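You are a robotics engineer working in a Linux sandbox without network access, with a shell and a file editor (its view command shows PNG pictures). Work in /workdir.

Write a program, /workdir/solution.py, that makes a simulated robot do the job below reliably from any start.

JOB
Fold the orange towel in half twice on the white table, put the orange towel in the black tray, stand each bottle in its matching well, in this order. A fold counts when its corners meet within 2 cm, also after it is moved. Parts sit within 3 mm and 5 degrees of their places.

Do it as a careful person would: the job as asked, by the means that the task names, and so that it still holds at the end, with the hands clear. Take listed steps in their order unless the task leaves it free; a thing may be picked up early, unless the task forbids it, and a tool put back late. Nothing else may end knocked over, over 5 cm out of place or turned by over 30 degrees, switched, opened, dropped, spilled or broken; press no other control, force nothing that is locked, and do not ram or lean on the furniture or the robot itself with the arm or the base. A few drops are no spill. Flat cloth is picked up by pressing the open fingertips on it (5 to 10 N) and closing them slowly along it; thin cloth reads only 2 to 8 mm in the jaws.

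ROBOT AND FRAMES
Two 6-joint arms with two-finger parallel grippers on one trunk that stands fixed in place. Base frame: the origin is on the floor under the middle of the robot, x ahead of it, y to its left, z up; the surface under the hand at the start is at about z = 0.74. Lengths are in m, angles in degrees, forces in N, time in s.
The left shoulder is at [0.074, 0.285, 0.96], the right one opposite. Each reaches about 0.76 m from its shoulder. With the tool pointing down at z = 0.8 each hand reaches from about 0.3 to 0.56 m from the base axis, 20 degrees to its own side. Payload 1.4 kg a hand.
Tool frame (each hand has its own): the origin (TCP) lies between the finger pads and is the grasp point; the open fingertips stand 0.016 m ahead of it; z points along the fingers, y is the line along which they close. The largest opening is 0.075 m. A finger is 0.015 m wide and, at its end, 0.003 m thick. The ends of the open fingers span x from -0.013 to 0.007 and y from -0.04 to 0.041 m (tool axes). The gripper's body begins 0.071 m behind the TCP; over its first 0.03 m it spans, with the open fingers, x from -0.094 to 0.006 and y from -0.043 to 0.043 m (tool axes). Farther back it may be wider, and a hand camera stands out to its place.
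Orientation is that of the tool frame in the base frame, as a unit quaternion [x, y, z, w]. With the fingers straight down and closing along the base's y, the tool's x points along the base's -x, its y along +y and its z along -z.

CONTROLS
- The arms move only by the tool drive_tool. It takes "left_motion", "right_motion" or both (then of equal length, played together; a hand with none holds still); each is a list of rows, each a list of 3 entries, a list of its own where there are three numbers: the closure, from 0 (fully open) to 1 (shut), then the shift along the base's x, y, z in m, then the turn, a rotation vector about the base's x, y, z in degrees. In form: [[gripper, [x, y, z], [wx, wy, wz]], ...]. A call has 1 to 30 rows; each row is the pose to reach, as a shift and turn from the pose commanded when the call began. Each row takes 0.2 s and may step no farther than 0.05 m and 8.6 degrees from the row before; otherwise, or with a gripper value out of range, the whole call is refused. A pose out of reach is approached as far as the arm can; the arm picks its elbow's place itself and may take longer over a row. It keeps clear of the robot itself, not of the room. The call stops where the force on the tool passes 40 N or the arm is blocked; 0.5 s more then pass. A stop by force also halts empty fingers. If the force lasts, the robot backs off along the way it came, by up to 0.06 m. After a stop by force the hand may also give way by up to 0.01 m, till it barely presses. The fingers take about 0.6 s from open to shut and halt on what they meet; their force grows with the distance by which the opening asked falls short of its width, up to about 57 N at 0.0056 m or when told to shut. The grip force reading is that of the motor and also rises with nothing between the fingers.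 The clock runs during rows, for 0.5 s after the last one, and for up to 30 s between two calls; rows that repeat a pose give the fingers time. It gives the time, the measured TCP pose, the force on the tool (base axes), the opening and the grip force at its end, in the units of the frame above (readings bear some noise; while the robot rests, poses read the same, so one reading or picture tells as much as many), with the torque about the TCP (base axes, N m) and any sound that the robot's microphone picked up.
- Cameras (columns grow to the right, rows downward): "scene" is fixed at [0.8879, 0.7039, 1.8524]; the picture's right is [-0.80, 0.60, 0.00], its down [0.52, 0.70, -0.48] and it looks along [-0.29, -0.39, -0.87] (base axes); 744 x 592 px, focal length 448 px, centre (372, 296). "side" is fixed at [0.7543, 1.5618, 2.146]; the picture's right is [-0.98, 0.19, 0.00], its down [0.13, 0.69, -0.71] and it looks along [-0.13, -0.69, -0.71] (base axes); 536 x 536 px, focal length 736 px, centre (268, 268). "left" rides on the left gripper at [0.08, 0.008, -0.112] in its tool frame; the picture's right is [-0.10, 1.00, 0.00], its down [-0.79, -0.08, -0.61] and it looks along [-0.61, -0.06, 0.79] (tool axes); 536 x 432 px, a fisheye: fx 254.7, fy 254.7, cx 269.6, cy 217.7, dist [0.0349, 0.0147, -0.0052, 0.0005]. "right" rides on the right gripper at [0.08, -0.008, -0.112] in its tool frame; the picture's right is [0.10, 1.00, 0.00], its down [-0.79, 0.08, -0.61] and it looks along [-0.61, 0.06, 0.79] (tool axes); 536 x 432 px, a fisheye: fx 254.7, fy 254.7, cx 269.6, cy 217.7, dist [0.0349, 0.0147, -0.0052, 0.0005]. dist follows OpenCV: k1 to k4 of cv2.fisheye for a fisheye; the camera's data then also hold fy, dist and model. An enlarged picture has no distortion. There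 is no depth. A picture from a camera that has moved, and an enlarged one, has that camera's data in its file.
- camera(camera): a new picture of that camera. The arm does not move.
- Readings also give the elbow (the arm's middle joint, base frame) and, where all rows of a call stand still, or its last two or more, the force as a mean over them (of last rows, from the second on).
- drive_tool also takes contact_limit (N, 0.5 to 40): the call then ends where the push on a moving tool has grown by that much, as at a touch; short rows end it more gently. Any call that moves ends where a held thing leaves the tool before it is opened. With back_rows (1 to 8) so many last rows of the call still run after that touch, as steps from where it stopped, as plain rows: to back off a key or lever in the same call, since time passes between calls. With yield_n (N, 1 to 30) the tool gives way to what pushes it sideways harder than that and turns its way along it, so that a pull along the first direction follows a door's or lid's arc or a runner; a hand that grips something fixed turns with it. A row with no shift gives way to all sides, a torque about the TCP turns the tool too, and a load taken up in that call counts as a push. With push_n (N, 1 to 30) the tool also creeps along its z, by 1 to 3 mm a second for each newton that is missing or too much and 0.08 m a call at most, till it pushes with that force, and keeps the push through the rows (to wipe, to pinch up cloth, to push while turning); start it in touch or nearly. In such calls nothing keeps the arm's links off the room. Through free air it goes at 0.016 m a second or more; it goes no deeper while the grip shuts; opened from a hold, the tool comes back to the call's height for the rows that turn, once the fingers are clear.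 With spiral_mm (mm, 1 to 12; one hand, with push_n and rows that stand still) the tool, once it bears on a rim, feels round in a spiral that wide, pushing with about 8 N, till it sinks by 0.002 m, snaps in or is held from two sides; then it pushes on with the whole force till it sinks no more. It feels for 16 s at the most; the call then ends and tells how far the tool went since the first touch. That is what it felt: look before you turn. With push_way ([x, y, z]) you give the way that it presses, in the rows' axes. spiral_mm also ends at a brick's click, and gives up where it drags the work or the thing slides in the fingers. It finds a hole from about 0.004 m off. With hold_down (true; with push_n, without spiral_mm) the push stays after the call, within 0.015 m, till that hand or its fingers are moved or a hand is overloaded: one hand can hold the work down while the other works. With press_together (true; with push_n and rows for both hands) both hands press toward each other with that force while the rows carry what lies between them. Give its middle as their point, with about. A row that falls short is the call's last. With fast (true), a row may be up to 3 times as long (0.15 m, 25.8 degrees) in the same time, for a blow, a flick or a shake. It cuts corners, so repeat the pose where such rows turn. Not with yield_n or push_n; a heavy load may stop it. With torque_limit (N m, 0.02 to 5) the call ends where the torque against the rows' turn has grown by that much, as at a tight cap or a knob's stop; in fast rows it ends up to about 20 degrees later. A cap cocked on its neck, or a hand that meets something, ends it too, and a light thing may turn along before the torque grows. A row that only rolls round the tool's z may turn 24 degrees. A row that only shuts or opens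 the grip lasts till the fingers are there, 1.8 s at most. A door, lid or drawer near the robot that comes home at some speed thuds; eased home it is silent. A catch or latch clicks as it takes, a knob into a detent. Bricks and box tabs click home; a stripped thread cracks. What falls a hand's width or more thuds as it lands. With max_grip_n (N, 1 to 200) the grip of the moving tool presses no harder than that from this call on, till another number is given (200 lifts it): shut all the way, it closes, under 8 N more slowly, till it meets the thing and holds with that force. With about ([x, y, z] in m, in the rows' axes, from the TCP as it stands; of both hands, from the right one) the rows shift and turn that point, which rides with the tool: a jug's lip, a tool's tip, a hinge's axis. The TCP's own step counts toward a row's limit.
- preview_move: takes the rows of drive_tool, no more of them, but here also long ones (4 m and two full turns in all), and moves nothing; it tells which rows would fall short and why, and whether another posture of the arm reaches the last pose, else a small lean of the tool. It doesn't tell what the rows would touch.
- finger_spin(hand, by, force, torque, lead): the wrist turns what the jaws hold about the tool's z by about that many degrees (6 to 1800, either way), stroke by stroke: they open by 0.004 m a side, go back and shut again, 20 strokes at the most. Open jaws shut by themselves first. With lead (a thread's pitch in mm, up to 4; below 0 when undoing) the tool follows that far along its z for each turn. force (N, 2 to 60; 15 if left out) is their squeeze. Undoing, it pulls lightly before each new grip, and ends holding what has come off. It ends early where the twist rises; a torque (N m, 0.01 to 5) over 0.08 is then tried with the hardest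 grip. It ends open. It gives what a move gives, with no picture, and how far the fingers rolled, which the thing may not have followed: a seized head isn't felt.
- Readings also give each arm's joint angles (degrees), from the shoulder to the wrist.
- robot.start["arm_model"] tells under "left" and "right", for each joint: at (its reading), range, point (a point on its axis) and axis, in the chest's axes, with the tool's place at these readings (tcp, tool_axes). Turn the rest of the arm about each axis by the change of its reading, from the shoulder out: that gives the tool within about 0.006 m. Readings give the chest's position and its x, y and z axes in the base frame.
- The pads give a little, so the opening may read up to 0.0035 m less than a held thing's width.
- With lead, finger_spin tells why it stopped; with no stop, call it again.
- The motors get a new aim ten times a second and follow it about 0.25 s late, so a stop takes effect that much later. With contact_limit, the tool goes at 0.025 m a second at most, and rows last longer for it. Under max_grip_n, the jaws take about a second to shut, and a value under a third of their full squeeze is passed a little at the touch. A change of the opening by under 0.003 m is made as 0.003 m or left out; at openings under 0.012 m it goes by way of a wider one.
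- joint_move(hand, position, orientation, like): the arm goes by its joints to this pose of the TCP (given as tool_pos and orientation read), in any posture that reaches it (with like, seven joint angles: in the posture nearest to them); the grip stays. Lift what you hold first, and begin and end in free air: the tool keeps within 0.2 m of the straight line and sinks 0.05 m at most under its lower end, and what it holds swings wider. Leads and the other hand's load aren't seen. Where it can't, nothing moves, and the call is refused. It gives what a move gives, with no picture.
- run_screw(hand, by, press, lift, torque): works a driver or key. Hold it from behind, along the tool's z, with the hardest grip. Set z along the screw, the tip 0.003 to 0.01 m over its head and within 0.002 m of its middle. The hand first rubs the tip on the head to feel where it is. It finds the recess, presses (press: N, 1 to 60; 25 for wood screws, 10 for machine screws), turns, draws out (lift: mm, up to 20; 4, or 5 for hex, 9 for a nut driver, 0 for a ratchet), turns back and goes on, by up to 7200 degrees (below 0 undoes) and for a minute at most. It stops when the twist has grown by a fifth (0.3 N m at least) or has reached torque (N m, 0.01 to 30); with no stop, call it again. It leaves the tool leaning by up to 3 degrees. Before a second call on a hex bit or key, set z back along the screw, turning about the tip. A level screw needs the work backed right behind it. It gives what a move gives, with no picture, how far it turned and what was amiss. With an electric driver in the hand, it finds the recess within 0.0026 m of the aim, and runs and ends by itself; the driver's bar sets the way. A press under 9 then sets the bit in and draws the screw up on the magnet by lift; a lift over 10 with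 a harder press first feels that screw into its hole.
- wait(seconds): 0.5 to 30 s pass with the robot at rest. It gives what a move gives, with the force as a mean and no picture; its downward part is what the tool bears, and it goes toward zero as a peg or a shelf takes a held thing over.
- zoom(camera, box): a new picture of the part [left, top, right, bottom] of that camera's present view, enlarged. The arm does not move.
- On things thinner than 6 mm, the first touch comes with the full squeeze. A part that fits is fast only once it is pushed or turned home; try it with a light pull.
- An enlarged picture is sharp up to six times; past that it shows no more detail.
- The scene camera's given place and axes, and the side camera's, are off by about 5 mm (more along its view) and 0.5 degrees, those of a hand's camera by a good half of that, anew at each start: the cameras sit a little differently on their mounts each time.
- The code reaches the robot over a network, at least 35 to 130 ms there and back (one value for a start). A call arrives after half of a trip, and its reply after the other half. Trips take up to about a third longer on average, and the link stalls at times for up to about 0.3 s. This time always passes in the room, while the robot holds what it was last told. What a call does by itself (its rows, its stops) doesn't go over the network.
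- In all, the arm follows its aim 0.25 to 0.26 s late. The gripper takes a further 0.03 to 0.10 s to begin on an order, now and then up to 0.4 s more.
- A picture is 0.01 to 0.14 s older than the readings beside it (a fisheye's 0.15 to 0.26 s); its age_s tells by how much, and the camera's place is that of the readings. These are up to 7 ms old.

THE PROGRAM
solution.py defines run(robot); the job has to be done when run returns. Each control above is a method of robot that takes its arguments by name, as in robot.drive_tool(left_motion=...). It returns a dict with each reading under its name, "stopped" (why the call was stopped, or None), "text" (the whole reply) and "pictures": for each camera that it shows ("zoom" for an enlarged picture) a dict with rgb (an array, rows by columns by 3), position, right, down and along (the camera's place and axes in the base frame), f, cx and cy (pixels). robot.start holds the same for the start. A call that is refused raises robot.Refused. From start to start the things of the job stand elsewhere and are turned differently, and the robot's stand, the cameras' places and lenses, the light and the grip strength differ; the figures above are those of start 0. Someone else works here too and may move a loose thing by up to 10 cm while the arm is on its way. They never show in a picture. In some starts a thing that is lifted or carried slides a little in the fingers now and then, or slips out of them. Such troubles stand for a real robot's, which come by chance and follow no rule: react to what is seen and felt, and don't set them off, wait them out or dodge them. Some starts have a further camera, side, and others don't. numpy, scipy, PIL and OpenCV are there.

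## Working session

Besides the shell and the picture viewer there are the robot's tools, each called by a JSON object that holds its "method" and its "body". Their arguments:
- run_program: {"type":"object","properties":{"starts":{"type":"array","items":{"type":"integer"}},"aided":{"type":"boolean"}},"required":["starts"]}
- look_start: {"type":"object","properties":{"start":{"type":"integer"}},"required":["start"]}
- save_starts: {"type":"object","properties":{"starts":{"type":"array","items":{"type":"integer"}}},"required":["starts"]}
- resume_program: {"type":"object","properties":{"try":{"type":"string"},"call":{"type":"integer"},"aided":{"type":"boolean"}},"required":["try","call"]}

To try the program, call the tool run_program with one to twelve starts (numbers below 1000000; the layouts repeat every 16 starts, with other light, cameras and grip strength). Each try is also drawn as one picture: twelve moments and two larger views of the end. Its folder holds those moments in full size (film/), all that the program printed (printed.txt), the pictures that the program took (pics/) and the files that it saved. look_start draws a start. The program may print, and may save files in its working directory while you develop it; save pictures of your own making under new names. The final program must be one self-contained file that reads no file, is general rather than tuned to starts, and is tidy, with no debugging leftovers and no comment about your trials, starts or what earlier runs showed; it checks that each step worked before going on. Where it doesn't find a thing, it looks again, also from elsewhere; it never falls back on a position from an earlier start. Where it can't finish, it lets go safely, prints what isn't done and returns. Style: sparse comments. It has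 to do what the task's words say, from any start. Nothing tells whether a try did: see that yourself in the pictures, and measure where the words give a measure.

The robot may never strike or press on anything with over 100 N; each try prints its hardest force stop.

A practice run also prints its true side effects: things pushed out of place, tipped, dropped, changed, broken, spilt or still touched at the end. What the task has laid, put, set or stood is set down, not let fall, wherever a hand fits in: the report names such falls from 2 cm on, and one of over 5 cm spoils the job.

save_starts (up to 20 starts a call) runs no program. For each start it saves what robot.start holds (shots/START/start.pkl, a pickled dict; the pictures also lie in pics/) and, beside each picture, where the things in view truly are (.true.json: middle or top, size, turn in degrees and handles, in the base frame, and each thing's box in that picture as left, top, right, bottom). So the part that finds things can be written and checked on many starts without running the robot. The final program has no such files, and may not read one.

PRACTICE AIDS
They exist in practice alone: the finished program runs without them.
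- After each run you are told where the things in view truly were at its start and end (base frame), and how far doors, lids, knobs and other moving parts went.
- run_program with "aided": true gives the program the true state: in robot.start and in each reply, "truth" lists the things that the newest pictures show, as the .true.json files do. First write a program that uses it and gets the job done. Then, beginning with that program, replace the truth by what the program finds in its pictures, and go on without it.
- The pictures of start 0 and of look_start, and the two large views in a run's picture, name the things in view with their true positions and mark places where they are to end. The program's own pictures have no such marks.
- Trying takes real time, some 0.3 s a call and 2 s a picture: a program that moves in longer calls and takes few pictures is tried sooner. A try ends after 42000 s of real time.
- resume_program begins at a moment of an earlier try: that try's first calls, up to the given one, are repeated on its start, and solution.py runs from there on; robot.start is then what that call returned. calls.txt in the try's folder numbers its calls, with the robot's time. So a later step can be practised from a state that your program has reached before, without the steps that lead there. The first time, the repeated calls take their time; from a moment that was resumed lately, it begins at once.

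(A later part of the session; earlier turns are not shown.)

```bash
cd /workdir && cat src/a_geometry.py src/b_view.py src/d_arm.py
```

```text
"""Folds a towel twice, lays it in the tray and stands the bottles in their wells."""
import contextlib
import copy
import functools
import itertools
import math
from collections import namedtuple

import cv2
import numpy as np
from scipy.optimize import least_squares
from scipy.spatial.transform import Rotation as Rot

TABLE = 0.74
MAX_OPEN = 0.075
UP = np.array([0.0, 0.0, 1.0])
DOWN_POSE = np.diag([-1.0, 1.0, -1.0])
TIPS = np.array([0.0, 0.0, 0.016])
TIP_HALF = 0.0035
PLATE = np.array([0.163, 0.44, 0.885])
CAMERA = np.array([0.08, 0.0, -0.112])
FINGER = np.array([[0.004, 0, 0.016], [0.004, 0.003, 0.016], [-0.003, 0, 0.016], [0.006, 0.025, -0.05],
                   [0.006, 0.025, -0.065], [0.006, 0, -0.065], [-0.07, 0, -0.065]])


class Setback(Exception):
    """A step did not work out and has to be begun anew."""


def unit(v):
    v = np.asarray(v, float)
    return v / (np.linalg.norm(v, axis=-1, keepdims=True) + 1e-12)


def dist(a, b):
    return float(np.linalg.norm(np.asarray(a, float) - np.asarray(b, float)))


def at(xy, z):
    xy = np.asarray(xy, float)[..., :2]
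    return np.concatenate([xy, np.broadcast_to(z, xy.shape[:-1])[..., None]], -1)


def heading(v):
    return math.degrees(math.atan2(v[1], v[0]))


def way(deg):
    return np.stack([np.cos(np.radians(deg)), np.sin(np.radians(deg))], -1)


def wrap(deg, period=360.0):
    return (deg + period / 2) % period - period / 2


def turn(axis, deg):
    return cv2.Rodrigues(unit(axis) * math.radians(deg))[0]


def swing(a, b):
    """The least turn that takes one direction into another."""
    return turn(np.cross(a, b), math.degrees(math.atan2(np.linalg.norm(np.cross(a, b)), np.dot(a, b))))


def angle(r0, r1):
    return math.degrees(math.acos(np.clip((np.trace(r0.T @ r1) - 1) / 2, -1, 1)))


def lattice(low, high, cell):
    return np.stack(np.meshgrid(*(np.arange(a, b, cell) for a, b in zip(low, high))), -1)


def ramp(x, zero, one):
    return np.clip((x - zero) / (one - zero), 0, 1)


def tool_rot(yaw, tilt=0.0):
    """Fingers down, leaning by tilt towards yaw, closing level and across yaw."""
    return turn(UP, yaw) @ turn([0, 1, 0], -tilt) @ DOWN_POSE


def leaning(toward, deg):
    """Swings fingers that point down by deg towards a heading."""
    return turn(at(way(toward - 90), 0), deg)


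def plate_gap(points):
    """Distance of points from the plate that carries the arms."""
    return np.max([points[..., 0] - PLATE[0], np.abs(points[..., 1]) - PLATE[1], points[..., 2] - PLATE[2], 0.83 - points[..., 2]], 0)


def closure(width):
    return float(np.clip(1 - width / MAX_OPEN, 0, 1))


HUES = {'orange': (19, 11, 0.42), 'red': (358, 12, 0.38), 'yellow': (44, 13, 0.4), 'green': (125, 45, 0.26), 'blue': (220, 30, 0.3)}


def balance(rgb):
    """Colour of white in a picture, from its brighter, pale pixels."""
    p = rgb.reshape(-1, 3)[::5].astype(float)
    top = p.max(1)
    p = p[(p.min(1) > 0.55 * top) & (top < 250)]
    level = p.mean(1)
    return np.median(p[level >= np.percentile(level, 60)], 0)


class View:
    """A picture with its camera."""

    def __init__(self, pic, white):
        self.pos = np.array(pic['position'], float)
        self.rot = Rot.from_matrix(np.array([pic['right'], pic['down'], pic['along']], float).T).as_matrix()
        self.f, self.c = float(pic['f']), np.array([pic['cx'], pic['cy']], float) - 0.5
        self.k = np.array(pic['dist'], float) if pic.get('model') == 'fisheye' else None
        self.rgb = cv2.GaussianBlur((pic['rgb'] / white).astype(np.float32), (0, 0), 0.7 if self.k is not None else 1.2)
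        self.hsv = cv2.cvtColor(self.rgb, cv2.COLOR_RGB2HSV)
        rows, cols = self.rgb.shape[:2]
        self.clear = np.zeros((rows, cols), np.uint8)
        self.clear[2:-2, 2:-2] = 1
        if self.k is not None:
            self.clear[np.linalg.norm(lattice((0, 0), (cols, rows), 1) - self.c, axis=-1) > 1.08 * self.f] = 0
        self.field = self.clear.copy()

    def _bent(self, t):
        k = self.k
        return t * (1 + t * t * (k[0] + t * t * (k[1] + t * t * (k[2] + t * t * k[3]))))

    def project(self, points):
        p = (np.asarray(points, float) - self.pos) @ self.rot
        if self.k is None:
            return self.c + self.f * p[..., :2] / np.maximum(p[..., 2:], 1e-2)
        r = np.hypot(p[..., :1], p[..., 1:2]) + 1e-12
        return self.c + self.f * p[..., :2] / r * self._bent(np.minimum(np.arctan2(r, p[..., 2:]), 1.7))

    def hide(self, points, rim=0.02):
        """Marks the hull of these points as covered."""
        hull = cv2.convexHull(self.project(points).round().astype(np.int32))
        cv2.fillConvexPoly(self.clear, hull, 0)
        cv2.polylines(self.clear, [hull], True, 0, max(1, int(2 * rim * self.f)))

    def anew(self, bare=False):
        """The same picture with a mask of its own; a bare one has nothing marked as covered."""
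        view = copy.copy(self)
        view.clear = (self.field if bare else self.clear).copy()
        return view

    def uncovered(self, lines):
        """The stretches of these lines that are not marked as covered."""
        return [(run[1:], sign) for points, sign in lines
                for run in np.split(points, np.flatnonzero(self.sample(self.clear, points) < 0.99)) if len(run) > 2]

    def pick(self, image, pixels):
        u = np.asarray(pixels, np.float32)
        flat = u.reshape(-1, u.shape[-2], 2)
        out = cv2.remap(image.astype(np.float32), flat[..., 0], flat[..., 1], cv2.INTER_LINEAR)
        return out.reshape(u.shape[:-1] + image.shape[2:])

    def sample(self, image, points):
        return self.pick(image, self.project(points))

    def tint(self, name):
        """How well each pixel matches a colour, from 0 to 1."""
        hue, colour, light = np.moveaxis(self.hsv, -1, 0)
        if name == 'black':
            return ramp(light, 0.42, 0.28) * ramp(colour * light, 0.16, 0.1)
        if name == 'white':
            return ramp(light, 0.3, 0.45) * ramp(colour, 0.36, 0.24)
        middle, span, vivid = HUES[name]
        if name == 'orange':
            vivid = vivid - 0.12 * ramp(light, 0.8, 1.05)
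        return ramp(np.abs(wrap(hue - middle)), span + 2, span - 2) * ramp(colour, vivid - 0.08, vivid + 0.08) * ramp(light, 0.08, 0.16)

    def match(self, parts, places, least=0.7):
        """Score of a pattern at each place; a part is (weight, image, points as seen from the place)."""
        score = 0.0
        for weight, image, points in parts:
            u = self.project(places[..., None, :] + points)
            seen = self.pick(self.clear, u)
            score = score + weight * (self.pick(image, u) * seen).sum(-1) / np.maximum(seen.sum(-1), least * seen.shape[-1])
        return score

    def fit(self, outline, spread):
        """Parameters that lay a model's lines on the picture's edges, and the share that found an edge.

        outline(parameters) lists (points, sign): the left of the line is brighter (1), darker (-1) or just other (0).
        """
        spread = np.asarray(spread, float)
        logs = np.log(self.rgb + 0.08)
        draws = np.random.default_rng(0).standard_normal((900, len(spread)))

        def trace(z):
            lines = [(self.project(points), sign) for points, sign in outline(z * spread)]
            return (np.concatenate([(u[1:] + u[:-1]) / 2 for u, _ in lines]),
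                    np.concatenate([unit(np.diff(u, axis=0)) @ [[0, -1], [1, 0]] for u, _ in lines]),
                    np.concatenate([[sign] * (len(u) - 1) for u, sign in lines]))

        z, width = np.zeros(len(spread)), 1.2
        pixel = max(1.0, self.f / 450)
        for _ in range(2):
            u, normal, sign = trace(z)
            slope = np.stack([((trace(z + 0.05 * e)[0] - u) * normal).sum(1) / 0.05 for e in np.eye(len(z))]) / pixel
            seen = self.pick(self.clear, u) > 0.99
            if seen.sum() < 10:
                return z * spread, 0.0
            u, normal, sign, slope = u[seen], normal[seen], sign[seen], slope[:, seen]
            reach = int(np.clip(2.5 * width * np.linalg.norm(slope, axis=0).max(), 6, 45))
            ticks = np.arange(-reach, reach + 0.1, 0.5)
            line = u[:, None] + pixel * ticks[:, None] * normal[:, None]
            step = pixel * normal[:, None]
            ahead, behind = self.pick(logs, line + step), self.pick(logs, line - step)
            change = np.where(sign[:, None] == 0, np.linalg.norm(ahead - behind, axis=-1),
                              sign[:, None] * (ahead.max(-1) - behind.max(-1)))
            edges = np.maximum(change, 0) / (np.abs(change) + 0.2) * self.pick(self.clear, line)
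            mean, scatter = z.copy(), np.eye(len(z)) * width
            for _ in range(7):
                tries = mean + draws @ scatter
                shifts = (tries - z) @ slope
                blur = max(0.4, 0.3 * shifts.std(0).mean())
                soft = (edges[:, None] * np.exp(-0.5 * ((ticks[:, None] - ticks) / blur) ** 2)).max(-1)
                found = soft[np.arange(len(u)), np.clip(np.round(2 * (shifts + reach)).astype(int), 0, len(ticks) - 1)]
                best = np.argsort(0.5 * (tries ** 2).sum(1) - 100 * found.mean(1))[:40]
                mean = tries[best].mean(0)
                scatter = 1.3 * np.linalg.cholesky(np.cov(tries[best].T).reshape(len(z), -1) + 1e-6 * np.eye(len(z))).T
            z, width = mean, 0.5
        return z * spread, float((found[best[0]] > 0.25).mean())


class Kinematics:
    """Closed-form reach of one arm, with lengths taken from the arm model."""

    def __init__(self, model, chest):
        p, axes = np.array(model['point']), np.array(model['axis'])
        self.base, self.height = p[0][:2] + chest[:2], p[1][2] + chest[2]
        self.offset = dist(p[1][:2], p[0][:2])
        self.upper, self.fore = dist(p[3], p[1]), dist(p[4], p[3])
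        self.kink = model['at'][3] - math.degrees(math.acos(unit(p[3] - p[1]) @ unit(p[4] - p[3])))
        centre = p[6] + axes[6] * ((p[5] - p[6]) @ axes[6])
        self.wrist = dist(centre, p[4])
        self.centre = np.array(model['tool_axes']) @ (centre - np.array(model['tcp']))

    def angles(self, pos, rot):
        """The six joints' angles for a pose, in radians, and how far the arm could still stretch."""
        w = pos + rot @ self.centre
        slew = math.atan2(w[1] - self.base[1], w[0] - self.base[0])
        c, s = math.cos(slew), math.sin(slew)
        x, y, z = (np.array([[c, s, 0], [-s, c, 0], [0, 0, 1]]) @ rot).T
        pitch = math.atan2(z[0], z[2]) % (2 * math.pi)
        out = math.hypot(w[0] - self.base[0], w[1] - self.base[1]) - self.offset - self.wrist * math.sin(pitch)
        up = w[2] - self.height - self.wrist * math.cos(pitch)
        span = math.hypot(out, up)
        bend = math.acos(max(-1, min(1, (span ** 2 - self.upper ** 2 - self.fore ** 2) / (2 * self.upper * self.fore))))
        shoulder = math.atan2(out, up) - math.atan2(self.fore * math.sin(bend), self.upper + self.fore * math.cos(bend))
        roll = -math.atan2(*(v[0] * math.cos(pitch) - v[2] * math.sin(pitch) for v in (y, x)))
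        side = -math.atan2(z[1], math.hypot(z[0], z[2]))
        return np.array([slew, shoulder, bend, pitch - shoulder - bend, side, roll]), self.upper + self.fore - span

    def pose(self, angles):
        links, slopes = np.array([self.upper, self.fore, self.wrist]), np.cumsum(angles[1:4])
        slew = cv2.Rodrigues(UP * angles[0])[0]
        rot = slew
        for axis in ([0, slopes[2], 0.0], [angles[4], 0, 0.0], [0.0, 0, angles[5]]):
            rot = rot @ cv2.Rodrigues(np.array(axis))[0]
        w = slew @ [self.offset + links @ np.sin(slopes), 0, self.height + links @ np.cos(slopes)]
        return w + [*self.base, 0] - rot @ self.centre, rot

    def offset_pose(self, pos, rot, offsets):
        """The pose that results when the joints stand off by so much."""
        angles = self.angles(pos, rot)[0]
        moved, turned = self.pose(angles + offsets)
        return pos + moved - self.pose(angles)[0], turned

    def margin(self, pos, rot, offsets, most_roll):
        """Room left to the nearest limit, in degrees or, for the stretch, millimetres."""
        angles, stretch = self.angles(pos, rot)
        slew, shoulder, bend, wrist, side, roll = np.degrees(angles - offsets)
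        return min(1000 * stretch, 170 - bend - self.kink, 88 - abs(wrist - self.kink), 88 - abs(side), most_roll - abs(roll),
                   118 - shoulder, shoulder + 60, 120 - abs(slew))


def between(a, b, t):
    """A pose between two; the hand turns about the vertical the way that faces away from the robot."""
    first, last = (Rot.from_matrix(pose[1] @ DOWN_POSE).as_euler('YXZ') for pose in (a, b))
    if angle(a[1], b[1]) < 60:
        rot = Rot.from_rotvec(Rot.from_matrix(b[1] @ a[1].T).as_rotvec() * t).as_matrix() @ a[1]
    else:
        rot = Rot.from_euler('YXZ', first + (last - first) * t).as_matrix() @ DOWN_POSE
    return a[0] + (b[0] - a[0]) * t, rot


class Arm:
    """One arm: keeps the commanded pose, turns paths into rows and looks through the hand's camera."""

    def __init__(self, rig, hand):
        self.rig, self.hand = rig, hand
        start = rig.robot.start
        self.kin = Kinematics(start['arm_model'][hand], np.array(start['chest position']))
        self.white, self.floor = balance(start['pictures'][hand]['rgb']), TABLE
        self.offsets, self.mount, self.calibrated = np.zeros(6), np.zeros(3), 0.8
        self.aim, self.aim_rot, self.grip = self.pos, self.rot, closure(self.width)

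    def true(self, pos, rot, sign=1):
        """A pose as read with the joints' offsets taken out or, with sign -1, the other way round."""
        return self.kin.offset_pose(pos, rot, sign * self.offsets)

    def correct(self, offsets):
        aim = self.true(self.aim, self.aim_rot, -1)
        self.offsets = offsets
        self.aim, self.aim_rot = self.true(*aim)

    def margin(self, pos, rot, most_roll=124):
        return self.kin.margin(pos, rot, self.offsets, most_roll)

    @property
    def read(self):
        last = self.rig.last
        return np.array(last[self.hand + '_tool_pos'], float), Rot.from_quat(last[self.hand + '_orientation']).as_matrix()

    @property
    def pos(self):
        return self.true(*self.read)[0]

    @property
    def rot(self):
        return self.true(*self.read)[1]

    @property
    def width(self):
        return float(self.rig.last[self.hand + '_width'])

    @property
    def force(self):
        return np.array(self.rig.last[self.hand + '_contact_force'], float)

    @property
    def tips(self):
        return self.pos + self.rot @ TIPS

    @property
    def lowest(self):
        return self.tips[2] - np.abs(self.rot[2, :2]) @ [TIP_HALF, self.width / 2]

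    def radial(self, point):
        return heading(point[:2] - self.kin.base)

    def eased(self, point, rot, need=16, about=TIPS):
        """The pose that puts a point of the tool here, leaned and rolled no more than the reach asks for."""
        best = (-1e9, None)
        for deg in sorted(range(-30, 80, 2), key=abs):
            lean = leaning(self.radial(point), deg) @ rot
            roll = math.degrees(self.kin.angles(point - lean @ about, lean)[0][5] - self.offsets[5])
            lean = lean @ turn(UP, np.clip(roll, -116, 116) - roll)
            pos = point - lean @ about
            best = max(best, (self.margin(pos, lean, 134) - 0.02 * abs(deg), (pos, lean)), key=lambda b: b[0])
            if best[0] > need:
                break
        return best[1]

    def steps(self, path, step=0.04, count=None):
        """Poses one row apart along a path of (position, rotation)."""
        poses, a = [], (self.aim, self.aim_rot)
        for b in path:
            n = count or max(1, math.ceil(dist(a[0], b[0]) / step - 1e-6), math.ceil(angle(a[1], b[1]) / 7.4))
            while True:
                leg = [between(a, b, i / n) for i in range(n + 1)]
                if max(angle(u[1], v[1]) for u, v in zip(leg, leg[1:])) <= 7.5:
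                    break
                n += 1
            poses, a = poses + leg[1:], b
        return poses

    def rows(self, poses):
        """The rows for these poses; the grip may be a list of closures, of which the last one stays."""
        origin, turned = self.true(self.aim, self.aim_rot, -1)
        grips = np.concatenate([np.atleast_1d(self.grip), np.full(len(poses), np.ravel(self.grip)[-1])])
        self.grip = float(grips[-1])
        return [[float(grip), (pos - origin).tolist(), Rot.from_matrix(rot @ turned.T).as_rotvec(degrees=True).tolist()]
                for grip, (pos, rot) in zip(grips, (self.true(*pose, -1) for pose in poses))]

    def follow(self, path, step=0.04, **options):
        return self.rig.play({self: self.steps(path, step)}, **options)

    def shift(self, by, step=0.02, **options):
        return self.follow([(self.aim + by, self.aim_rot)], step, **options)

    def nudge(self, by, turned=np.eye(3), rise=0.02):
        """Corrects the pose by coming at it anew from above and from one side, so that the joints' friction always acts alike."""
        aim, rot = self.aim + by, turned @ self.aim_rot
        out = at(aim[:2] - self.kin.base, 0)
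        aside = 0.01 * (np.cross(UP, out) - out)
        return self.follow([(aim + UP * rise + aside, rot), (aim + UP * rise * 0.6, rot), (aim, rot)], 0.012)

    def travel(self, pos, rot, width=None):
        """Goes to a pose by way of a height that is clear of all things."""
        if width is not None:
            self.grip = closure(width)
        a, b = (self.aim, self.aim_rot), (pos, rot)
        if dist(a[0][:2], b[0][:2]) > 0.03 or angle(a[1], b[1]) > 25:
            corners = [a] + [(at(p, max(p[2], TABLE + 0.17 + 0.06 * abs(r[2, 0]))), r) for p, r in (a, b)] + [b]
        else:
            corners = [a, b]
        path = []
        for u, v in zip(corners, corners[1:]):
            n = math.ceil(max(dist(u[0], v[0]) / 0.04, angle(u[1], v[1]) / 6.5) - 1e-3)
            path += [self.eased(*between(u, v, (i + 1) / n), 10, np.zeros(3)) for i in range(n)]
        return self.follow(path[:-1] + [b], 0.044)

    def open(self, width, rows=2, **options):
        self.grip = closure(width)
        return self.rig.play({self: [(self.aim, self.aim_rot)] * rows}, **options)

    def shut_along(self, poses, lead, **options):
        """Shuts the fingers evenly along these poses; they are told to be shut some rows before the last."""
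        self.grip = np.minimum(np.linspace(self.grip, 1 + (1 - self.grip) * lead / (len(poses) - lead), len(poses) + 1)[1:], 1)
        return self.rig.play({self: poses}, **options) or self.open(0, 5)

    def look(self):
        self.rig.wait()
        pic = self.rig.robot.camera(camera=self.hand)['pictures'][self.hand]
        view, (pos, rot) = View(pic, self.white), self.read
        view.pos, view.rot = self.pos + self.rot @ ((view.pos - pos) @ rot + self.mount), self.rot @ rot.T @ view.rot
        if self.width > MAX_OPEN - 0.002 and self.calibrated < 0.92:
            self.calibrate(view)
        hide_hand(view, self.pos, self.rot, self.width)
        hide_plate(view)
        return view

    @staticmethod
    def coverage(points, pos, rot):
        """The share of these points that the camera sees past the fingers from a pose."""
        rays = unit((points - pos) @ rot - CAMERA)
        ahead = np.degrees(np.arctan2(-rays[:, 0], rays[:, 2]))
        return (ramp(ahead, -10, -4) * ramp(ahead, np.where(np.abs(rays[:, 1]) < 0.17, 48, 32), 26) * (np.abs(rays[:, 1]) < 0.7)).mean()

    def overlook(self, points):
        """Looks at these points from where the camera best takes them in."""
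        middle, best = points.mean(0), (-1e9, None)
        for back, z, tilt, spin in itertools.product(np.arange(-0.06, 0.31, 0.03), np.arange(0.93, 1.14, 0.025),
                                                     range(0, 46, 5), (0, -30, 30)):
            out = self.radial(middle)
            pos, rot = at(middle[:2] - back * way(out), z), leaning(out, tilt) @ tool_rot(out + spin)
            if pos[0] < 0.2 or self.margin(pos, rot) < 12:
                continue
            eye = pos + rot @ CAMERA - middle
            slant = math.degrees(math.acos(unit(eye)[2]))
            score = self.coverage(points, pos, rot) - 0.003 * slant - 0.2 * np.linalg.norm(eye) - 0.0003 * abs(spin)
            best = max(best, (score, (pos, rot)), key=lambda b: b[0])
        self.travel(*best[1], MAX_OPEN)
        return self.look()

    def peer(self, point):
        """Looks straight down on a point from close by."""
        self.travel(*self.eased(at(point, TABLE + 0.21), tool_rot(self.radial(point) - 90, -15), about=CAMERA), MAX_OPEN)
        return self.look()

    def vantages(self, points, count):
        """Poses that all have these points in view and differ as much as they can."""
        draws, poses = np.random.default_rng(0).uniform(-1, 1, (3000, 6)), []
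        for x, y, z, spin, ahead, aside in draws:
            pos = at(points.mean(0)[:2] + [0.17 * x - 0.05, 0.28 * y], 1.01 + 0.08 * z)
            out = self.radial(pos)
            rot = leaning(out, 20 + 25 * ahead) @ leaning(out + 90, 25 * aside) @ tool_rot(out + 70 * spin)
            if pos[0] > 0.23 and self.margin(pos, rot) > 14:
                poses.append((self.coverage(points, pos, rot), pos, rot))
        poses = [pose[1:] for pose in sorted(poses, key=lambda pose: -pose[0])[:40]]
        angles = np.array([self.kin.angles(*pose)[0] for pose in poses]) * [1, 1, 1, 1, 1, 0.3]
        chosen = [0]
        while len(chosen) < count:
            chosen.append(np.linalg.norm(angles[:, None] - angles[chosen], axis=-1).min(1).argmax())
        return [poses[i] for i in chosen]

    def calibrate(self, view):
        """Measures how the camera sits on its mount from the outline of the open fingers."""
        corners = np.array([[-0.0179, 0.0228], [0.0029, 0.0043], [0.0026, 0.0014], [-0.0067, 0.0013], [-0.032, 0.0062]])
        edge = np.concatenate([np.linspace(a, b, 4, endpoint=False) for a, b in zip(corners, corners[1:])])
        edge, pos, rot = at(edge + [0, MAX_OPEN / 2], 0.0185), self.pos, self.rot
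        x, found = view.fit(lambda x: [(pos + (e + x) @ rot.T, 1) for e in (edge[::-1], edge * [1, -1, 1])], [0.004, 0.004, 0.005])
        if found > self.calibrated:
            self.mount, self.calibrated = self.mount - x, found
            view.pos = view.pos - rot @ x
            LOG('mount', self.hand, 1000 * self.mount, found)

    def park(self):
        side = math.copysign(1, self.kin.base[1])
        self.travel(*self.eased(np.array([0.28, 0.42 * side, 0.98]), tool_rot(20 * side)), MAX_OPEN)


class Rig:
    """Both arms and the latest readings."""

    def __init__(self, robot):
        self.robot, self.last = robot, robot.start
        self.left, self.right = Arm(self, 'left'), Arm(self, 'right')

    def play(self, plans, **options):
        """Runs poses on one or both arms; tells whether they got there."""
        n = max(len(poses) for poses in plans.values())
        for i in range(0, n, 30):
            parts = {arm: (poses + poses[-1:] * n)[i:min(n, i + 30)] for arm, poses in plans.items()}
            self.last = self.robot.drive_tool(**options, **{arm.hand + '_motion': arm.rows(poses) for arm, poses in parts.items()})
            arrived, short = not self.last['stopped'], 'out of reach' in self.last['text']
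            for arm, poses in parts.items():
                arm.aim, arm.aim_rot = poses[-1]
                astray = dist(arm.pos, arm.aim) > (0.012 if short else 0.045) or angle(arm.rot, arm.aim_rot) > (3 if short else 12)
                LOG('call', arm, astray)
                if astray or self.last['stopped']:
                    arm.aim, arm.aim_rot, arrived = arm.pos, arm.rot, False
            if not arrived:
                return False
        return True

    def together(self, paths, step=0.03, **options):
        """Moves both arms through paths of equally many legs, leg by leg in step."""
        plans, start = {arm: [] for arm in paths}, {arm: (arm.aim, arm.aim_rot) for arm in paths}
        for legs in zip(*paths.values()):
            n = max(len(arm.steps([leg], step)) for arm, leg in zip(paths, legs))
            for arm, leg in zip(paths, legs):
                plans[arm] += arm.steps([leg], count=n)
                arm.aim, arm.aim_rot = leg
        for arm in paths:
            arm.aim, arm.aim_rot = start[arm]
        return self.play(plans, **options)

    def wait(self):
        self.last = self.robot.wait(seconds=0.5)
```

```bash
cd /workdir && sed -n 240,260p src/f_towel.py; cat src/h_run.py; cat dev/mk.sh; cat dev/dbg2.py; cat dev/sub.py; cat dev/f3.py; cat dev/pv.py
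```

```text
        return [pull[1:] for pull in sorted(pulls, key=lambda pull: pull[0])]

    def within_reach(self, goal):
        base, goal = self.rig.left.kin.base, np.clip(goal, self.least, self.table.high - 0.03)
        return base + unit(goal - base) * min(dist(goal, base), 0.7)

    def next_pull(self, shape, pulled):
        """The corner to drag next and where to; dragging unfurls whatever trails behind."""
        nearly = shape.area > 0.78 * SIDE ** 2 and sum(c.clean > 0.25 for c in shape.quad.values()) > 1
        pulls = self.tautening(shape, pulled, True) + self.tautening(shape, pulled, False) if nearly else []
        for name, corner, goal in itertools.chain(pulls, self.unfurling(shape, pulled)):
            if (goal > self.least).all() and self.tip_rot(corner) is not None:
                LOG('pull', (0.0, name, corner, self.within_reach(goal)))
                return name, corner, self.within_reach(goal)
        return 'C', Corner(shape.middle, way(0), 0.0, 180.0), self.low + SIDE / 2

    def drag(self, corner, goal, misses):
        arm, rot = self.rig.left, self.tip_rot(corner)
        inset, *how = (0.015, 0.06, tip_near, 0.007) if corner.clean > 0.6 and not misses else (0.03 + 0.01 * min(misses, 3), 0.07, None, 1)
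        pinch(arm, corner, -corner.out * inset, rot, *how)
        yaw = heading(-rot[:, 0])
def find_tray(arm, known=None):
    """Looks for the tray where it was last seen, else all over the table."""
    middle = known.middle[:2] if known else np.array([0.4, -0.1])
    for shift in ([0, 0], [0, 0.06], [0.08, 0], [-0.08, 0], [0, -0.1], [0.1, 0.1], [-0.08, 0.1]):
        view = arm.overlook(at(middle + shift + box_rim(TRAY_HALF + (0 if known else 0.03), 3), TABLE + RIM / 2))
        tray = Tray.find(view, known and known.colours)
        if tray:
            return tray.levelled()
    raise Setback('the tray is not to be seen')


def true_arms(rig):
    """Finds the offsets of both arms' joints from several views of the tray, and gives the tray."""
    arms, sights = [rig.right, rig.left], []
    rig.left.park()
    tray = find_tray(rig.right)

    def misfit(x):
        level, rows = turn(UP, x[14]), [x[:12] / 0.03, x[14:]]
        for i, read, middle, rot in sights:
            pos, turned = arms[i].kin.offset_pose(*read, x[6 * i:6 * i + 6])
            rows += [(pos + turned @ middle - at(x[12:14], TABLE + RIM)) / 0.003,
                     cv2.Rodrigues(turned @ rot @ level.T)[0].ravel() / [0.01, 0.01, 0.005]]
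        return np.concatenate(rows)

    x = np.concatenate([np.zeros(12), tray.middle[:2], [0.0]])
    for i, arm in enumerate(arms):
        for pose in arm.vantages(tray.outline, 5):
            arm.travel(*pose, MAX_OPEN)
            seen = Tray.find(arm.look(), tray.colours)
            LOG('tray', arm.hand, seen and 1000 * seen.middle, seen and Rot.from_matrix(seen.rot).as_rotvec(degrees=True))
            if seen:
                sights.append((i, arm.read, (seen.middle - arm.pos) @ arm.rot, arm.rot.T @ seen.rot))
                x = least_squares(misfit, x, loss='soft_l1', f_scale=2).x
                arm.correct(x[6 * i:6 * i + 6])
        arm.park()
    rig.right.correct(x[:6])
    tray = Tray(at(x[12:14], TABLE + RIM), x[14], tray.colours)
    LOG('offsets', np.degrees(x[:6]), np.degrees(x[6:12]), 1000 * x[12:14], x[14], np.abs(misfit(x)).mean())
    LOG('keep', rig, tray)
    return tray


def run(robot):
    rig, undone = Rig(robot), ['fold the towel and put it in the tray', 'stand the bottles in their wells']
    try:
        towel = TowelJob(rig, true_arms(rig))
        if towel.work():
            del undone[0]
            LOG('stage', 'bottles')
            undone = [f'stand the {colour} bottle in its well' for colour in BottleJob(rig, towel.tray, towel.table).stand_all()]
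    except Setback as setback:
        print('Stopped:', setback)
    for arm in (rig.right, rig.left):
        arm.park()
    print('Not done: ' + '; '.join(undone) if undone else 'Done.')
#!/bin/bash
# mk.sh [stage] : dev build (with dev/s_STAGE.py as entry) ; mk.sh final : the program without logging
cd /workdir
if [ "$1" = final ]; then
  cat src/[a-h]_*.py | grep -v '^ *LOG(' > solution.py
else
  cat src/[a-h]_*.py dev/dbg2.py > solution.py
  [ -n "$1" ] && cat dev/s_$1.py >> solution.py
fi
python3 -m py_compile solution.py && rm -rf __pycache__ && wc -l solution.py


import os, pickle, traceback
np.set_printoptions(precision=4, suppress=True, linewidth=200)
_log = open('log.txt', 'a', buffering=1)
_state = {'t': 0, 'calls': 0, 'pic': 0, 'marks': []}


def rig_force(arm):
    return arm.rig.last[arm.hand + '_contact_force']


def stack(C):
    M = (1000 * C).round().astype(int)
    print('   raw', M.tolist(), file=_log)
    if max(dist(p, q) for p in C for q in C) > 0.3 and np.ptp(C[:, 0]) > np.ptp(C[:, 1]):
        M = M[np.argsort(M[:, 0])]
        return [v.tolist() for pair in (M[:2], M[2:]) for pair in [pair[np.argsort(pair[:, 2])]] for v in (pair[0], pair[1] - pair[0])]
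    if max(dist(p, q) for p in C for q in C) < 0.1:
        M = M[_state.get('order', np.argsort(M[:, 2]))]
        return ('ALL', round(1000 * max(dist(p[:2], q[:2]) for p in C for q in C)), M[0].tolist(), (M[1:] - M[0]).tolist())
    M = M[np.argsort(M[:, 1])]
    out = []
    for pair in (M[:2], M[2:]):
        pair = pair[np.argsort(pair[:, 2])]
        out += [pair[0].tolist(), (pair[1] - pair[0]).tolist()]
    return out


NAMES = {'green': 'wax', 'yellow': 'compound', 'blue': 'sealant', 'red': 'polish', 'white': 'glaze'}


def true_of(name):
    return next((t for t in _state.get('all', []) if t['name'] == name and 'centre' in t), None)


def _fmt(a):
    if isinstance(a, Bottle):
        t = true_of(NAMES[a.colour] + ' bottle')
        return f'foot {_fmt(1000 * a.foot)} err {t and _fmt(1000 * (a.point(a.height / 2) - t["centre"]))}'
    if isinstance(a, (float, np.floating)):
        return f'{a:.4f}'
    if isinstance(a, np.ndarray) and a.size and np.abs(a).max() > 1.5:
        return str(a.round(1))
    if isinstance(a, (list, tuple)):
        return '(' + ' '.join(_fmt(b) for b in a) + ')'
    return str(a)


def LOG(tag, *a):
    if tag == 'call':
        arm, astray = a
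        known = ('time', 'left_', 'right_', 'chest', 'left joints', 'right joints', 'stops so far')
        ex = ' | '.join(l for l in arm.rig.last['text'].split('\n') if not l.startswith(known))
        if not (ex or astray):
            return
        a = (arm.hand, 'astray' if astray else '', 1000 * (arm.pos - arm.aim), round(angle(arm.rot, arm.aim_rot), 1), ex[:160])
    if tag in ('shape', 'pull'):
        _state['marks'].append((_state['pic'], tag, (a[0].rim, a[0].hidden, [tuple(c) for c in a[0].corners]) if tag == 'shape' else (a[0][1], tuple(a[0][2]), a[0][3])))
        pickle.dump(_state['marks'], open('marks.pkl', 'wb'))
        a = (a[0].area / SIDE ** 2, a[0].hidden.mean(), _state.get('towel')) if tag == 'shape' else (a[0][0], a[0][1], a[0][2].tip, a[0][2].clean, a[0][3])
    if tag == 'peer':
        keep_view('peer', [a[0]], args=a[1:])
        a = a[1:]
    if tag == 'order':
        if _state.get('corners') is not None:
            _state['order'] = np.argsort(_state['corners'][:, 2])
        return
    if tag == 'keep':
        rig, tray = a
        pickle.dump(({x.hand: (x.offsets, x.mount) for x in (rig.left, rig.right)}, vars(tray)), open(f'/workdir/dev/starts/{start_no()}_cal.pkl', 'wb'))
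        return
    if tag == 'hang' and not _state.get('hang'):
        return
    if tag in ('snap', 'hang'):
        tag = 'snap'
        if not _state.get('aided'):
            return
        rig, P, half = a
        if 'scene' not in _state:
            _state['scene'] = View(rig.robot.start['pictures']['scene'], 255.0)
        v = _state['scene']
        c, h = v.project(P), half * v.f / ((P - v.pos) @ v.rot[:, 2])
        H, W = v.rgb.shape[:2]
        rig.robot.zoom(camera='scene', box=[int(max(0, c[0] - h * W / H)), int(max(0, c[1] - h)), int(min(W, c[0] + h * W / H)), int(min(H, c[1] + h))])
        C = _state.get('corners')
        a = () if C is None else stack(C)
    if tag == 'stub':
        arm, out = a
        seen = tip_near(arm.look(), arm.tips[:2], out, arm.tips[2] + 0.003, 0.04)
        C = _state['corners']
        a = (arm.hand, None if seen is None else 1000 * (seen - arm.tips[:2]), 1000 * (C[np.linalg.norm(C - arm.tips, axis=1).argmin()] - arm.tips))
    if tag == 'side':
        if not _state.get('close'):
            return
        a[0].robot.zoom(camera='left', box=[90, 10, 450, 300])
        tag, a = 'snap', stack(_state['corners'])
    if tag == 'landed':
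        if not _state.get('close'):
            return
        for arm in (a[0].left, a[0].right)[:3 - len(a)]:
            arm.look([150, 110, 390, 303])
        a = [round(arm.lowest - arm.floor, 4) for arm in (a[0].left, a[0].right)]
    if tag == 'sight':
        b, t = true_of(NAMES[a[-1]] + ' bottle'), true_of('black tray')
        if b and t:
            well = np.array(t['centre']) + turn(UP, t['yaw'] + 90) @ [(a[-2] - 2) * WELL_PITCH, WELL_ROW, 0.015]
            a = (*a[:-2], 'true', 1000 * (well - at(b['centre'], b['foot_top_z'][0])), b['tilt'])
    if tag == 'placed':
        b, t = true_of(NAMES[a[1]] + ' bottle'), true_of('black tray')
        a = (a[1], b and (b['centre'], b['tilt']), t and (t['centre'], t['yaw']))
    if tag == 'truth':
        a = (*a, _state.get('towel'))
    print(f"[{_state['calls']} p{_state['pic']}]", tag, *map(_fmt, a), file=_log)


class Proxy:
    def __init__(self, robot):
        self._r, self.Refused = robot, robot.Refused
        self.start = robot.start
        _state['aided'] = 'truth' in self.start
        if self.start['time'] > 0.1:
            self.start.update(robot.wait(seconds=0.5))
            _state['aided'] = True
            self.start.update(pickle.load(open(f'/workdir/dev/starts/{start_no()}.pkl', 'rb')))
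        else:
            os.makedirs('/workdir/dev/starts', exist_ok=True)
            pickle.dump({k: self.start[k] for k in ('arm_model', 'pictures')}, open(f'/workdir/dev/starts/{start_no()}.pkl', 'wb'))

    def __getattr__(self, name):
        def call(**k):
            r = getattr(self._r, name)(**k)
            _state['calls'] += 1
            _state['t'] = r.get('time', _state['t'])
            if name in ('camera', 'zoom'):
                _state['pic'] += 1
                _state['all'] = r.get('truth', [])
                for t in r.get('truth', []):
                    if t['name'] == 'black tray' and 'centre' in t:
                        if dist(t['centre'], _state.setdefault('tray', t['centre'])) > 0.0015:
                            LOG('traymoved', 1000 * (np.array(t['centre']) - _state['tray']))
                            _state['tray'] = t['centre']
                    if t['name'] == 'orange towel' and 'own_corners' in t:
                        _state['corners'] = np.array(t['own_corners'])
                        _state['towel'] = (1000 * _state['corners'][:, :2]).round().astype(int).tolist(), t['lies_open']
            return r
        return call


def start_no():
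    return int(os.getcwd().split('start')[-1].split('_')[0])


def resumed(robot):
    rig = Rig(robot)
    arms, tray = pickle.load(open(f'/workdir/dev/starts/{start_no()}_cal.pkl', 'rb'))
    for arm in (rig.left, rig.right):
        arm.offsets, arm.mount = arms[arm.hand]
        arm.aim, arm.aim_rot = arm.pos, arm.rot
    t = Tray(tray['middle'], 0)
    vars(t).update(tray)
    return rig, t


_run = run


def run(robot):
    try:
        globals().get('stage', _run)(Proxy(robot))
        LOG('end', _state['t'])
    except Exception:
        LOG('crash', traceback.format_exc())


def cached(robot):
    if robot.start['time'] < 0.1 and not os.path.exists(f'/workdir/dev/starts/{start_no()}_cal.pkl'):
        rig = Rig(robot)
        return rig, true_arms(rig)
    rig, tray = resumed(robot)
    if robot.start['time'] < 0.1:
        rig.left.park()
        rig.right.park()
    return rig, tray


def keep_view(name, views, **more):
    pickle.dump(dict(views=[(v.pos, v.rot, v.f, v.c, v.k, v.rgb.astype(np.float16), v.clear) for v in views], corners=_state.get('corners'), **more), open(f'{name}_{_state["pic"]}.pkl', 'wb'))
def sub(f,a,b,n=1):
    f=f if '/' in f else __import__('glob').glob(f'/workdir/src/{f}_*.py')[0]
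    s=open(f).read(); assert s.count(a)>=1,(f,a); open(f,'w').write(s.replace(a,b) if n==0 else s.replace(a,b,n))


def swap(f, first, nxt, new):
    f=__import__('glob').glob(f'/workdir/src/{f}_*.py')[0]
    s=open(f).read(); a=s.index(first); b=s.index(nxt,a+1) if nxt else len(s)
    open(f,'w').write(s[:a]+new+s[b:])
# f3.py RUNS: outline measures after fold 2 against the true layer offsets
import sys,glob,re,ast,numpy as np
rows=[]
for r in sys.argv[1:]:
  for d in sorted(glob.glob(f'/workdir/runs/{r}_start*'),key=lambda d:int(d.split('start')[-1])):
    L=open(d+'/log.txt').read()
    for part in L.split('stage take2')[1:]:
      if 'stage stow' not in part: continue
      raws=lambda s:[np.array(ast.literal_eval(x),float) for x in re.findall(r'raw (.*)',s)]
      pre=raws(L[:L.index(part)])[-1]; S=part.split('stage stow')[1].split('stage bottles')[0]; R=raws(S)
      if not R: continue
      far=np.argsort(-pre[:,0]); f=far[:2][np.argsort(pre[far[:2],2])]; n=far[2:][np.argsort(-pre[far[2:],2])]; o=[*f,*n]
      h=re.findall(r'oblong \((\S+) (\S+)\) (\S+) (\S+)',S)
      a=np.radians(float(h[0][3])-90); u=np.array([[np.cos(a),np.sin(a)],[-np.sin(a),np.cos(a)]])
      A=(R[0][o][1:,:2]-R[0][o[0],:2])@u.T
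      sp=lambda M:max(np.linalg.norm(p[:2]-q[:2]) for p in M for q in M)
      rows.append((sp(R[0]),f"{d[14:].replace('_start',':'):8} {sp(R[0]):2.0f} | "+' '.join(f'{x:3.0f},{y:3.0f}' for x,y in A)+' | '+' ; '.join(f'{float(x[0])*1000:.0f} {float(x[1])*1000:.0f} {float(x[2]):.2f}' for x in h[:3])+f' | end {sp(R[-1]):.0f}',A))
for r in sorted(rows,key=lambda r:r[0]): print(r[1])
X=np.array([r[2] for r in rows if r[0]<35]); print('mean',X.mean(0).round(1).ravel(),'sd',X.std(0).round(1).ravel())
# helpers for the close looks at the corners
exec(open('/workdir/dev/off.py').read())
def peers(runs):
    for r in runs:
        for d in sorted(glob.glob(f'/workdir/runs/{r}_start*')):
            for i,f in enumerate(sorted(glob.glob(d+'/peer_*.pkl'),key=lambda f:int(f.split('_')[-1][:-4]))):
                D=pickle.load(open(f,'rb')); v=View.__new__(View); v.pos,v.rot,v.f,v.c,v.k,rgb,v.clear=D['views'][0]
                v.rgb=rgb.astype(np.float32); v.hsv=cv2.cvtColor(v.rgb,cv2.COLOR_RGB2HSV); v.field=v.clear
                yield d.split('/')[-1].replace('_start',':'),i%2,v,D['corners'],*D['args']
```

```bash
cd /workdir && for d in runs/146_start*; do echo "== $d"; awk '/stage take2/{f=1} /stage stow/{f=0} f' $d/log.txt | grep -E 'insets|tips|shut right|lower right \[[ -]*[0-9]+\.[0-9] |edge' | cut -c1-200; done
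```

```text
== runs/146_start172
[235 p56] shut right [ 9.2 11.1  9.2] (-0.8000 0.1000 2.8000)
[251 p59] insets (0.0237 0.0277) 0.1540 87.5038 (27.6936 27.9826)
[260 p63] edge 0.1537 97.0849
[267 p65] tips (([-3.  27.1 30.8] 0.0036 0 28) ([-34.5 -29.3  20. ] 0.0059 -19 28))
== runs/146_start173
[607 p116] shut right [13.1 12.5 13.4] (0.4000 0.6000 5.9000)
[618 p118] insets (0.0240 0.0316) 0.1655 92.0296 (28.3347 27.3239)
[627 p122] edge 0.1708 94.7932
[631 p123] lower right [ 2.1 -3.3] [ 1.1 -1.5 -2.1]
[634 p124] tips (([-6.1 30.  30.3] 0.0038 -8 28) ([-36.1 -31.9  21.8] 0.0062 -21 27))
== runs/146_start174
[202 p49] shut right [11.2 12.6 12.5] (-1.6000 -0.6000 5.1000)
[228 p54] insets (0.0246 0.0269) 0.1718 87.0530 (27.5108 28.1423)
[237 p58] edge 0.1735 92.7157
[241 p59] lower right [ 5.5 16.1] [ 4.1 -0.8  0.5]
[244 p60] tips (([ 0.6 23.6 33.2] 0.0034 -1 28) ([-36.  -23.7  22.3] 0.0065 -14 28))
== runs/146_start175
[226 p53] shut right [10.2 12.  13.3] (-0.6000 -1.8000 4.4000)
[242 p56] insets (0.0244 0.0283) 0.1765 84.9175 (27.0851 28.1973)
[251 p60] edge 0.1825 98.1956
[255 p61] lower right [ 7.8 -4.5] [ 4.2 -0.1  3.5]
[258 p62] tips (([-6.9 29.8 35.5] 0.0036 -9 27) ([-31.8 -30.4  18.9] 0.0062 -25 28))
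== runs/146_start176
[246 p56] shut right [4.8 9.3 8.6] (-0.4000 -0.4000 3.3000)
[262 p59] insets (0.0225 0.0292) 0.1558 93.5292 (27.8743 28.6367)
[271 p63] edge 0.1715 94.6998
[275 p64] lower right [0.8 4. ] [ 4.2 -8.5 -3.6]
[278 p65] tips (([-8.6 26.  29.6] 0.0043 -15 28) ([-36.3 -30.8  22.8] 0.0059 -25 29))
== runs/146_start177
[317 p67] shut right [ 6.4 10.1  6.9] (-0.8000 -0.9000 3.2000)
[333 p70] insets (0.0228 0.0304) 0.1605 94.0059 (27.8304 28.6561)
[342 p74] edge 0.1638 94.1057
[346 p75] lower right [-4.1 -2.4] [-0.1 -1.4 -2.9]
[349 p76] tips (([-4.3 28.7 30.2] 0.0034 -17 28) ([-37.1 -32.8  20.7] 0.0060 -25 29))
== runs/146_start178
[501 p99] shut right [ 7.5 10.6 11.6] (-0.7000 -0.7000 4.0000)
[517 p102] insets (0.0233 0.0288) 0.1743 89.4263 (27.3754 28.7892)
[526 p106] edge 0.1669 91.5942
[530 p107] lower right [ 3.4 20.3] [ 4.7 -3.6 -3.6]
[533 p108] tips (([-4.2 19.  34.8] 0.0035 -10 27) ([-38.2 -21.6  21.4] 0.0105 -20 29))
== runs/146_start179
[213 p50] shut right [12.5 15.8 13.2] (-0.7000 -1.0000 4.4000)
[229 p53] insets (0.0260 0.0288) 0.1730 89.3295 (27.2052 28.5991)
[238 p57] edge 0.1673 91.7288
[242 p58] lower right [ 4.7 -7.4] [0.8 0.3 2.1]
[245 p59] tips (([-4.  29.3 30.5] 0.0034 -12 27) ([-38.7 -27.   20.7] 0.0060 -24 29))
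== runs/146_start180
[198 p47] shut right [10.1 15.  12. ] (-0.8000 0.0000 3.6000)
[214 p50] insets (0.0256 0.0311) 0.1679 88.2587 (27.8805 29.0440)
[223 p54] edge 0.1707 93.7997
[227 p55] lower right [ 2.8 -6.8] [ 2.2  1.7 -2.9]
[230 p56] tips (([-3.8 31.6 30. ] 0.0036 -7 28) ([-37.  -32.4  20.6] 0.0062 -21 29))
== runs/146_start181
[181 p45] shut right [ 7.8 11.8  9.1] (-1.5000 0.0000 4.2000)
[197 p48] insets (0.0240 0.0302) 0.1683 89.2922 (28.1126 28.6783)
[206 p52] edge 0.1736 94.0327
[210 p53] lower right [ 4.4 -5.4] [-0.7  1.  -1.8]
[213 p54] tips (([-6.5 30.6 28.2] 0.0042 -18 28) ([-35.5 -32.2  19. ] 0.0064 -25 29))
== runs/146_start184
[367 p77] shut right [ 9.2 11.  13.4] (-0.3000 1.3000 4.4000)
[383 p80] insets (0.0236 0.0280) 0.1744 88.1611 (27.3336 28.1366)
[392 p84] edge 0.1701 93.2484
[399 p86] tips (([-4.1 30.3 36.3] 0.0032 -7 27) ([-34.9 -28.6  21. ] 0.0115 -19 28))
== runs/146_start186
[321 p71] shut right [ 8.3 12.8 10.3] (-1.0000 -1.6000 3.8000)
[332 p73] insets (0.0243 0.0291) 0.1631 91.8979 (26.6461 28.5324)
[341 p77] edge 0.1715 94.2099
[345 p78] lower right [ 7.2 -7.9] [ 8.3 -0.3  2.8]
[348 p79] tips (([-8.9 32.2 33.8] 0.0042 -10 27) ([-37.5 -33.2  22.3] 0.0059 -20 29))
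```

```bash
cd /workdir && ls dev; cat dev/off.py | head -40; cat dev/s_fb.py; ls runs | tail -3; ls runs/146_start174
```

```text
b.sh
base.py
batch.sh
c1.py
c2.py
c3.py
cal_views.pkl
crop.py
dbg.py
dbg2.py
e1.py
e10.py
e11.py
e12.py
e13.py
e14.py
e15.py
e16.py
e2.py
e3.py
e4.py
e5.py
e6.py
e7.py
e8.py
e9.py
f1.py
f2.py
f3.py
f4.py
fl.py
last.sh
lg.sh
mk.sh
mo.py
mont.py
off.py
old_f_towel_045.py
p.py
pl.py
pulls.py
pv.py
r.sh
s2.py
s_b2.py
s_bite.py
s_bot.py
s_d2.py
s_d3.py
s_d4.py
s_dr.py
s_f1.py
s_f2.py
s_f3.py
s_f4.py
s_fa.py
s_fb.py
s_fl.py
s_fl0.py
s_g2.py
s_h1.py
s_hang.py
s_hg.py
s_ir.py
s_jam.py
s_kin.py
s_l1.py
s_level.py
s_rep.py
s_rot.py
s_rub.py
s_sc.py
s_sk.py
s_sp.py
s_sq.py
s_st.py
s_tb.py
s_tw.py
s_un.py
s_ut.py
s_v2.py
s_var.py
s_vw.py
see.py
sn.sh
snaps.sh
spv.sh
src_064
src_076
src_078
src_083
src_092
src_107
src_114
src_124
src_144
src_145
src_146
st.sh
starts
sub.py
sum.py
sw.py
t1.py
t2.py
t6.sh
t_cam.py
t_kin.py
t_kin2.py
t_kin3.py
t_kin4.py
t_lack.py
t_plan.py
t_reach.py
t_ring.py
t_ring2.py
t_shape.py
t_top.py
tail.sh
tip.py
top.py
truths.py
two.sh
utv.sh
v2.sh
var.py
w1.py
x_new.py
z.py
import sys,json,glob,os,pickle,time
exec(''.join(open(f).read() for f in sorted(glob.glob('/workdir/src/[a-h]*.py'))))
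np.set_printoptions(precision=4,suppress=True,linewidth=200)
def pic_of(f):
    j=json.load(open(f[:-4]+'.json')); j['rgb']=cv2.imread(f)[...,::-1]; return j
def tool_of(pic,hand):
    s=1 if hand=='right' else -1
    r,a=unit([0.10*s,1.0,0]),unit([-0.61,0.06*s,0.79]); a=unit(a-r*(a@r)); M=np.array([r,np.cross(a,r),a]).T
    R=np.array([pic['right'],pic['down'],pic['along']]).T@M.T
    return np.array(pic['position'])-R@[.08,-.008*s,-.112],R
def load(f,hand='right',width=.075):
    if not os.path.exists(os.path.dirname(f)+f'/000_{hand}.png'):
        import shutil; [shutil.copy(g,os.path.dirname(f)) for g in glob.glob(sorted(glob.glob('/workdir/runs/*_start'+f.split('_start')[-1].split('/')[0]+f'/pics/000_{hand}.png'))[0][:-4]+'.*')]
    p=pic_of(f); v=View(p,balance(pic_of(os.path.dirname(f)+f'/000_{hand}.png')['rgb'])); v.raw=np.ascontiguousarray(p['rgb'])
    v.tcp,v.R=tool_of(p,hand)
    if 'hide_hand' in globals(): hide_hand(v,v.tcp,v.R,width)
    return v
def draw(v,lines,im=None,col=(0,255,255),k=1):
    im=cv2.resize(v.raw,None,fx=k,fy=k,interpolation=cv2.INTER_CUBIC) if im is None else im
    for p,s in lines: cv2.polylines(im,[(((v.project(p)+.5)*k-.5)*8).astype(np.int32)],False,col,1,cv2.LINE_AA,3)
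    return im
def save(ims,cols,w=None,out='/tmp/m.png'):
    w=w or ims[0].shape[1]; ims=[cv2.resize(i,(w,int(i.shape[0]*w/i.shape[1])),interpolation=cv2.INTER_AREA) for i in ims]
    h=max(i.shape[0] for i in ims); ims=[np.pad(i,((0,h-i.shape[0]),(0,0),(0,0))) for i in ims]
    ims+=[ims[0]*0]*(-len(ims)%cols)
    cv2.imwrite(out,np.vstack([np.hstack(ims[k:k+cols]) for k in range(0,len(ims),cols)])[...,::-1])
def pics(d):
    d=d if '/' in d else glob.glob(f'/workdir/runs/{d.replace(":","_start")}')[0]
    P=sorted([f for f in glob.glob(d+'/pics/*.png') if '/000_' not in f],key=lambda f:int(os.path.basename(f).split('_')[0]))
    import re; n=int(re.findall(r'^\[\d+ p(\d+)\]',open(d+'/log.txt').read(),re.M)[-1]) if os.path.exists(d+'/log.txt') else len(P)
    return [None]+P[max(0,len(P)-n):]
LOG=lambda *a: None
def calibrated(f,s,hand='right',width=.075):
    """A saved picture as a View in the calibrated frame."""
    v=load(f,hand,width); arms,tray=pickle.load(open(f'/workdir/dev/starts/{s}_cal.pkl','rb')); st=pickle.load(open(f'/workdir/dev/starts/{s}.pkl','rb'))
    k=Kinematics(st['arm_model'][hand],np.array([0,0,.96])); p,R=k.offset_pose(v.tcp,v.R,arms[hand][0])
    v.pos,v.rot,v.tcp,v.R=p+R@((v.pos-v.tcp)@v.R+arms[hand][1]),R@v.R.T@v.rot,p,R
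    v.tray=Tray(tray['middle'],0); vars(v.tray).update(tray)
    return v


def stage(robot):
    rig, tray = resumed(robot)
    job = TowelJob(rig, tray)
    job.middle = np.array([max(job.brink + 0.15, 0.41) - SIDE / 4, job.low[1] + 0.08])
    job.folds = 2
    LOG('stage', 'stow')
    job.stow()
    job.settle()
146_start181
146_start184
146_start186
calls.txt
film.png
log.txt
marks.pkl
peer_38.pkl
peer_39.pkl
peer_63.pkl
peer_64.pkl
printed.txt
solution.py
```

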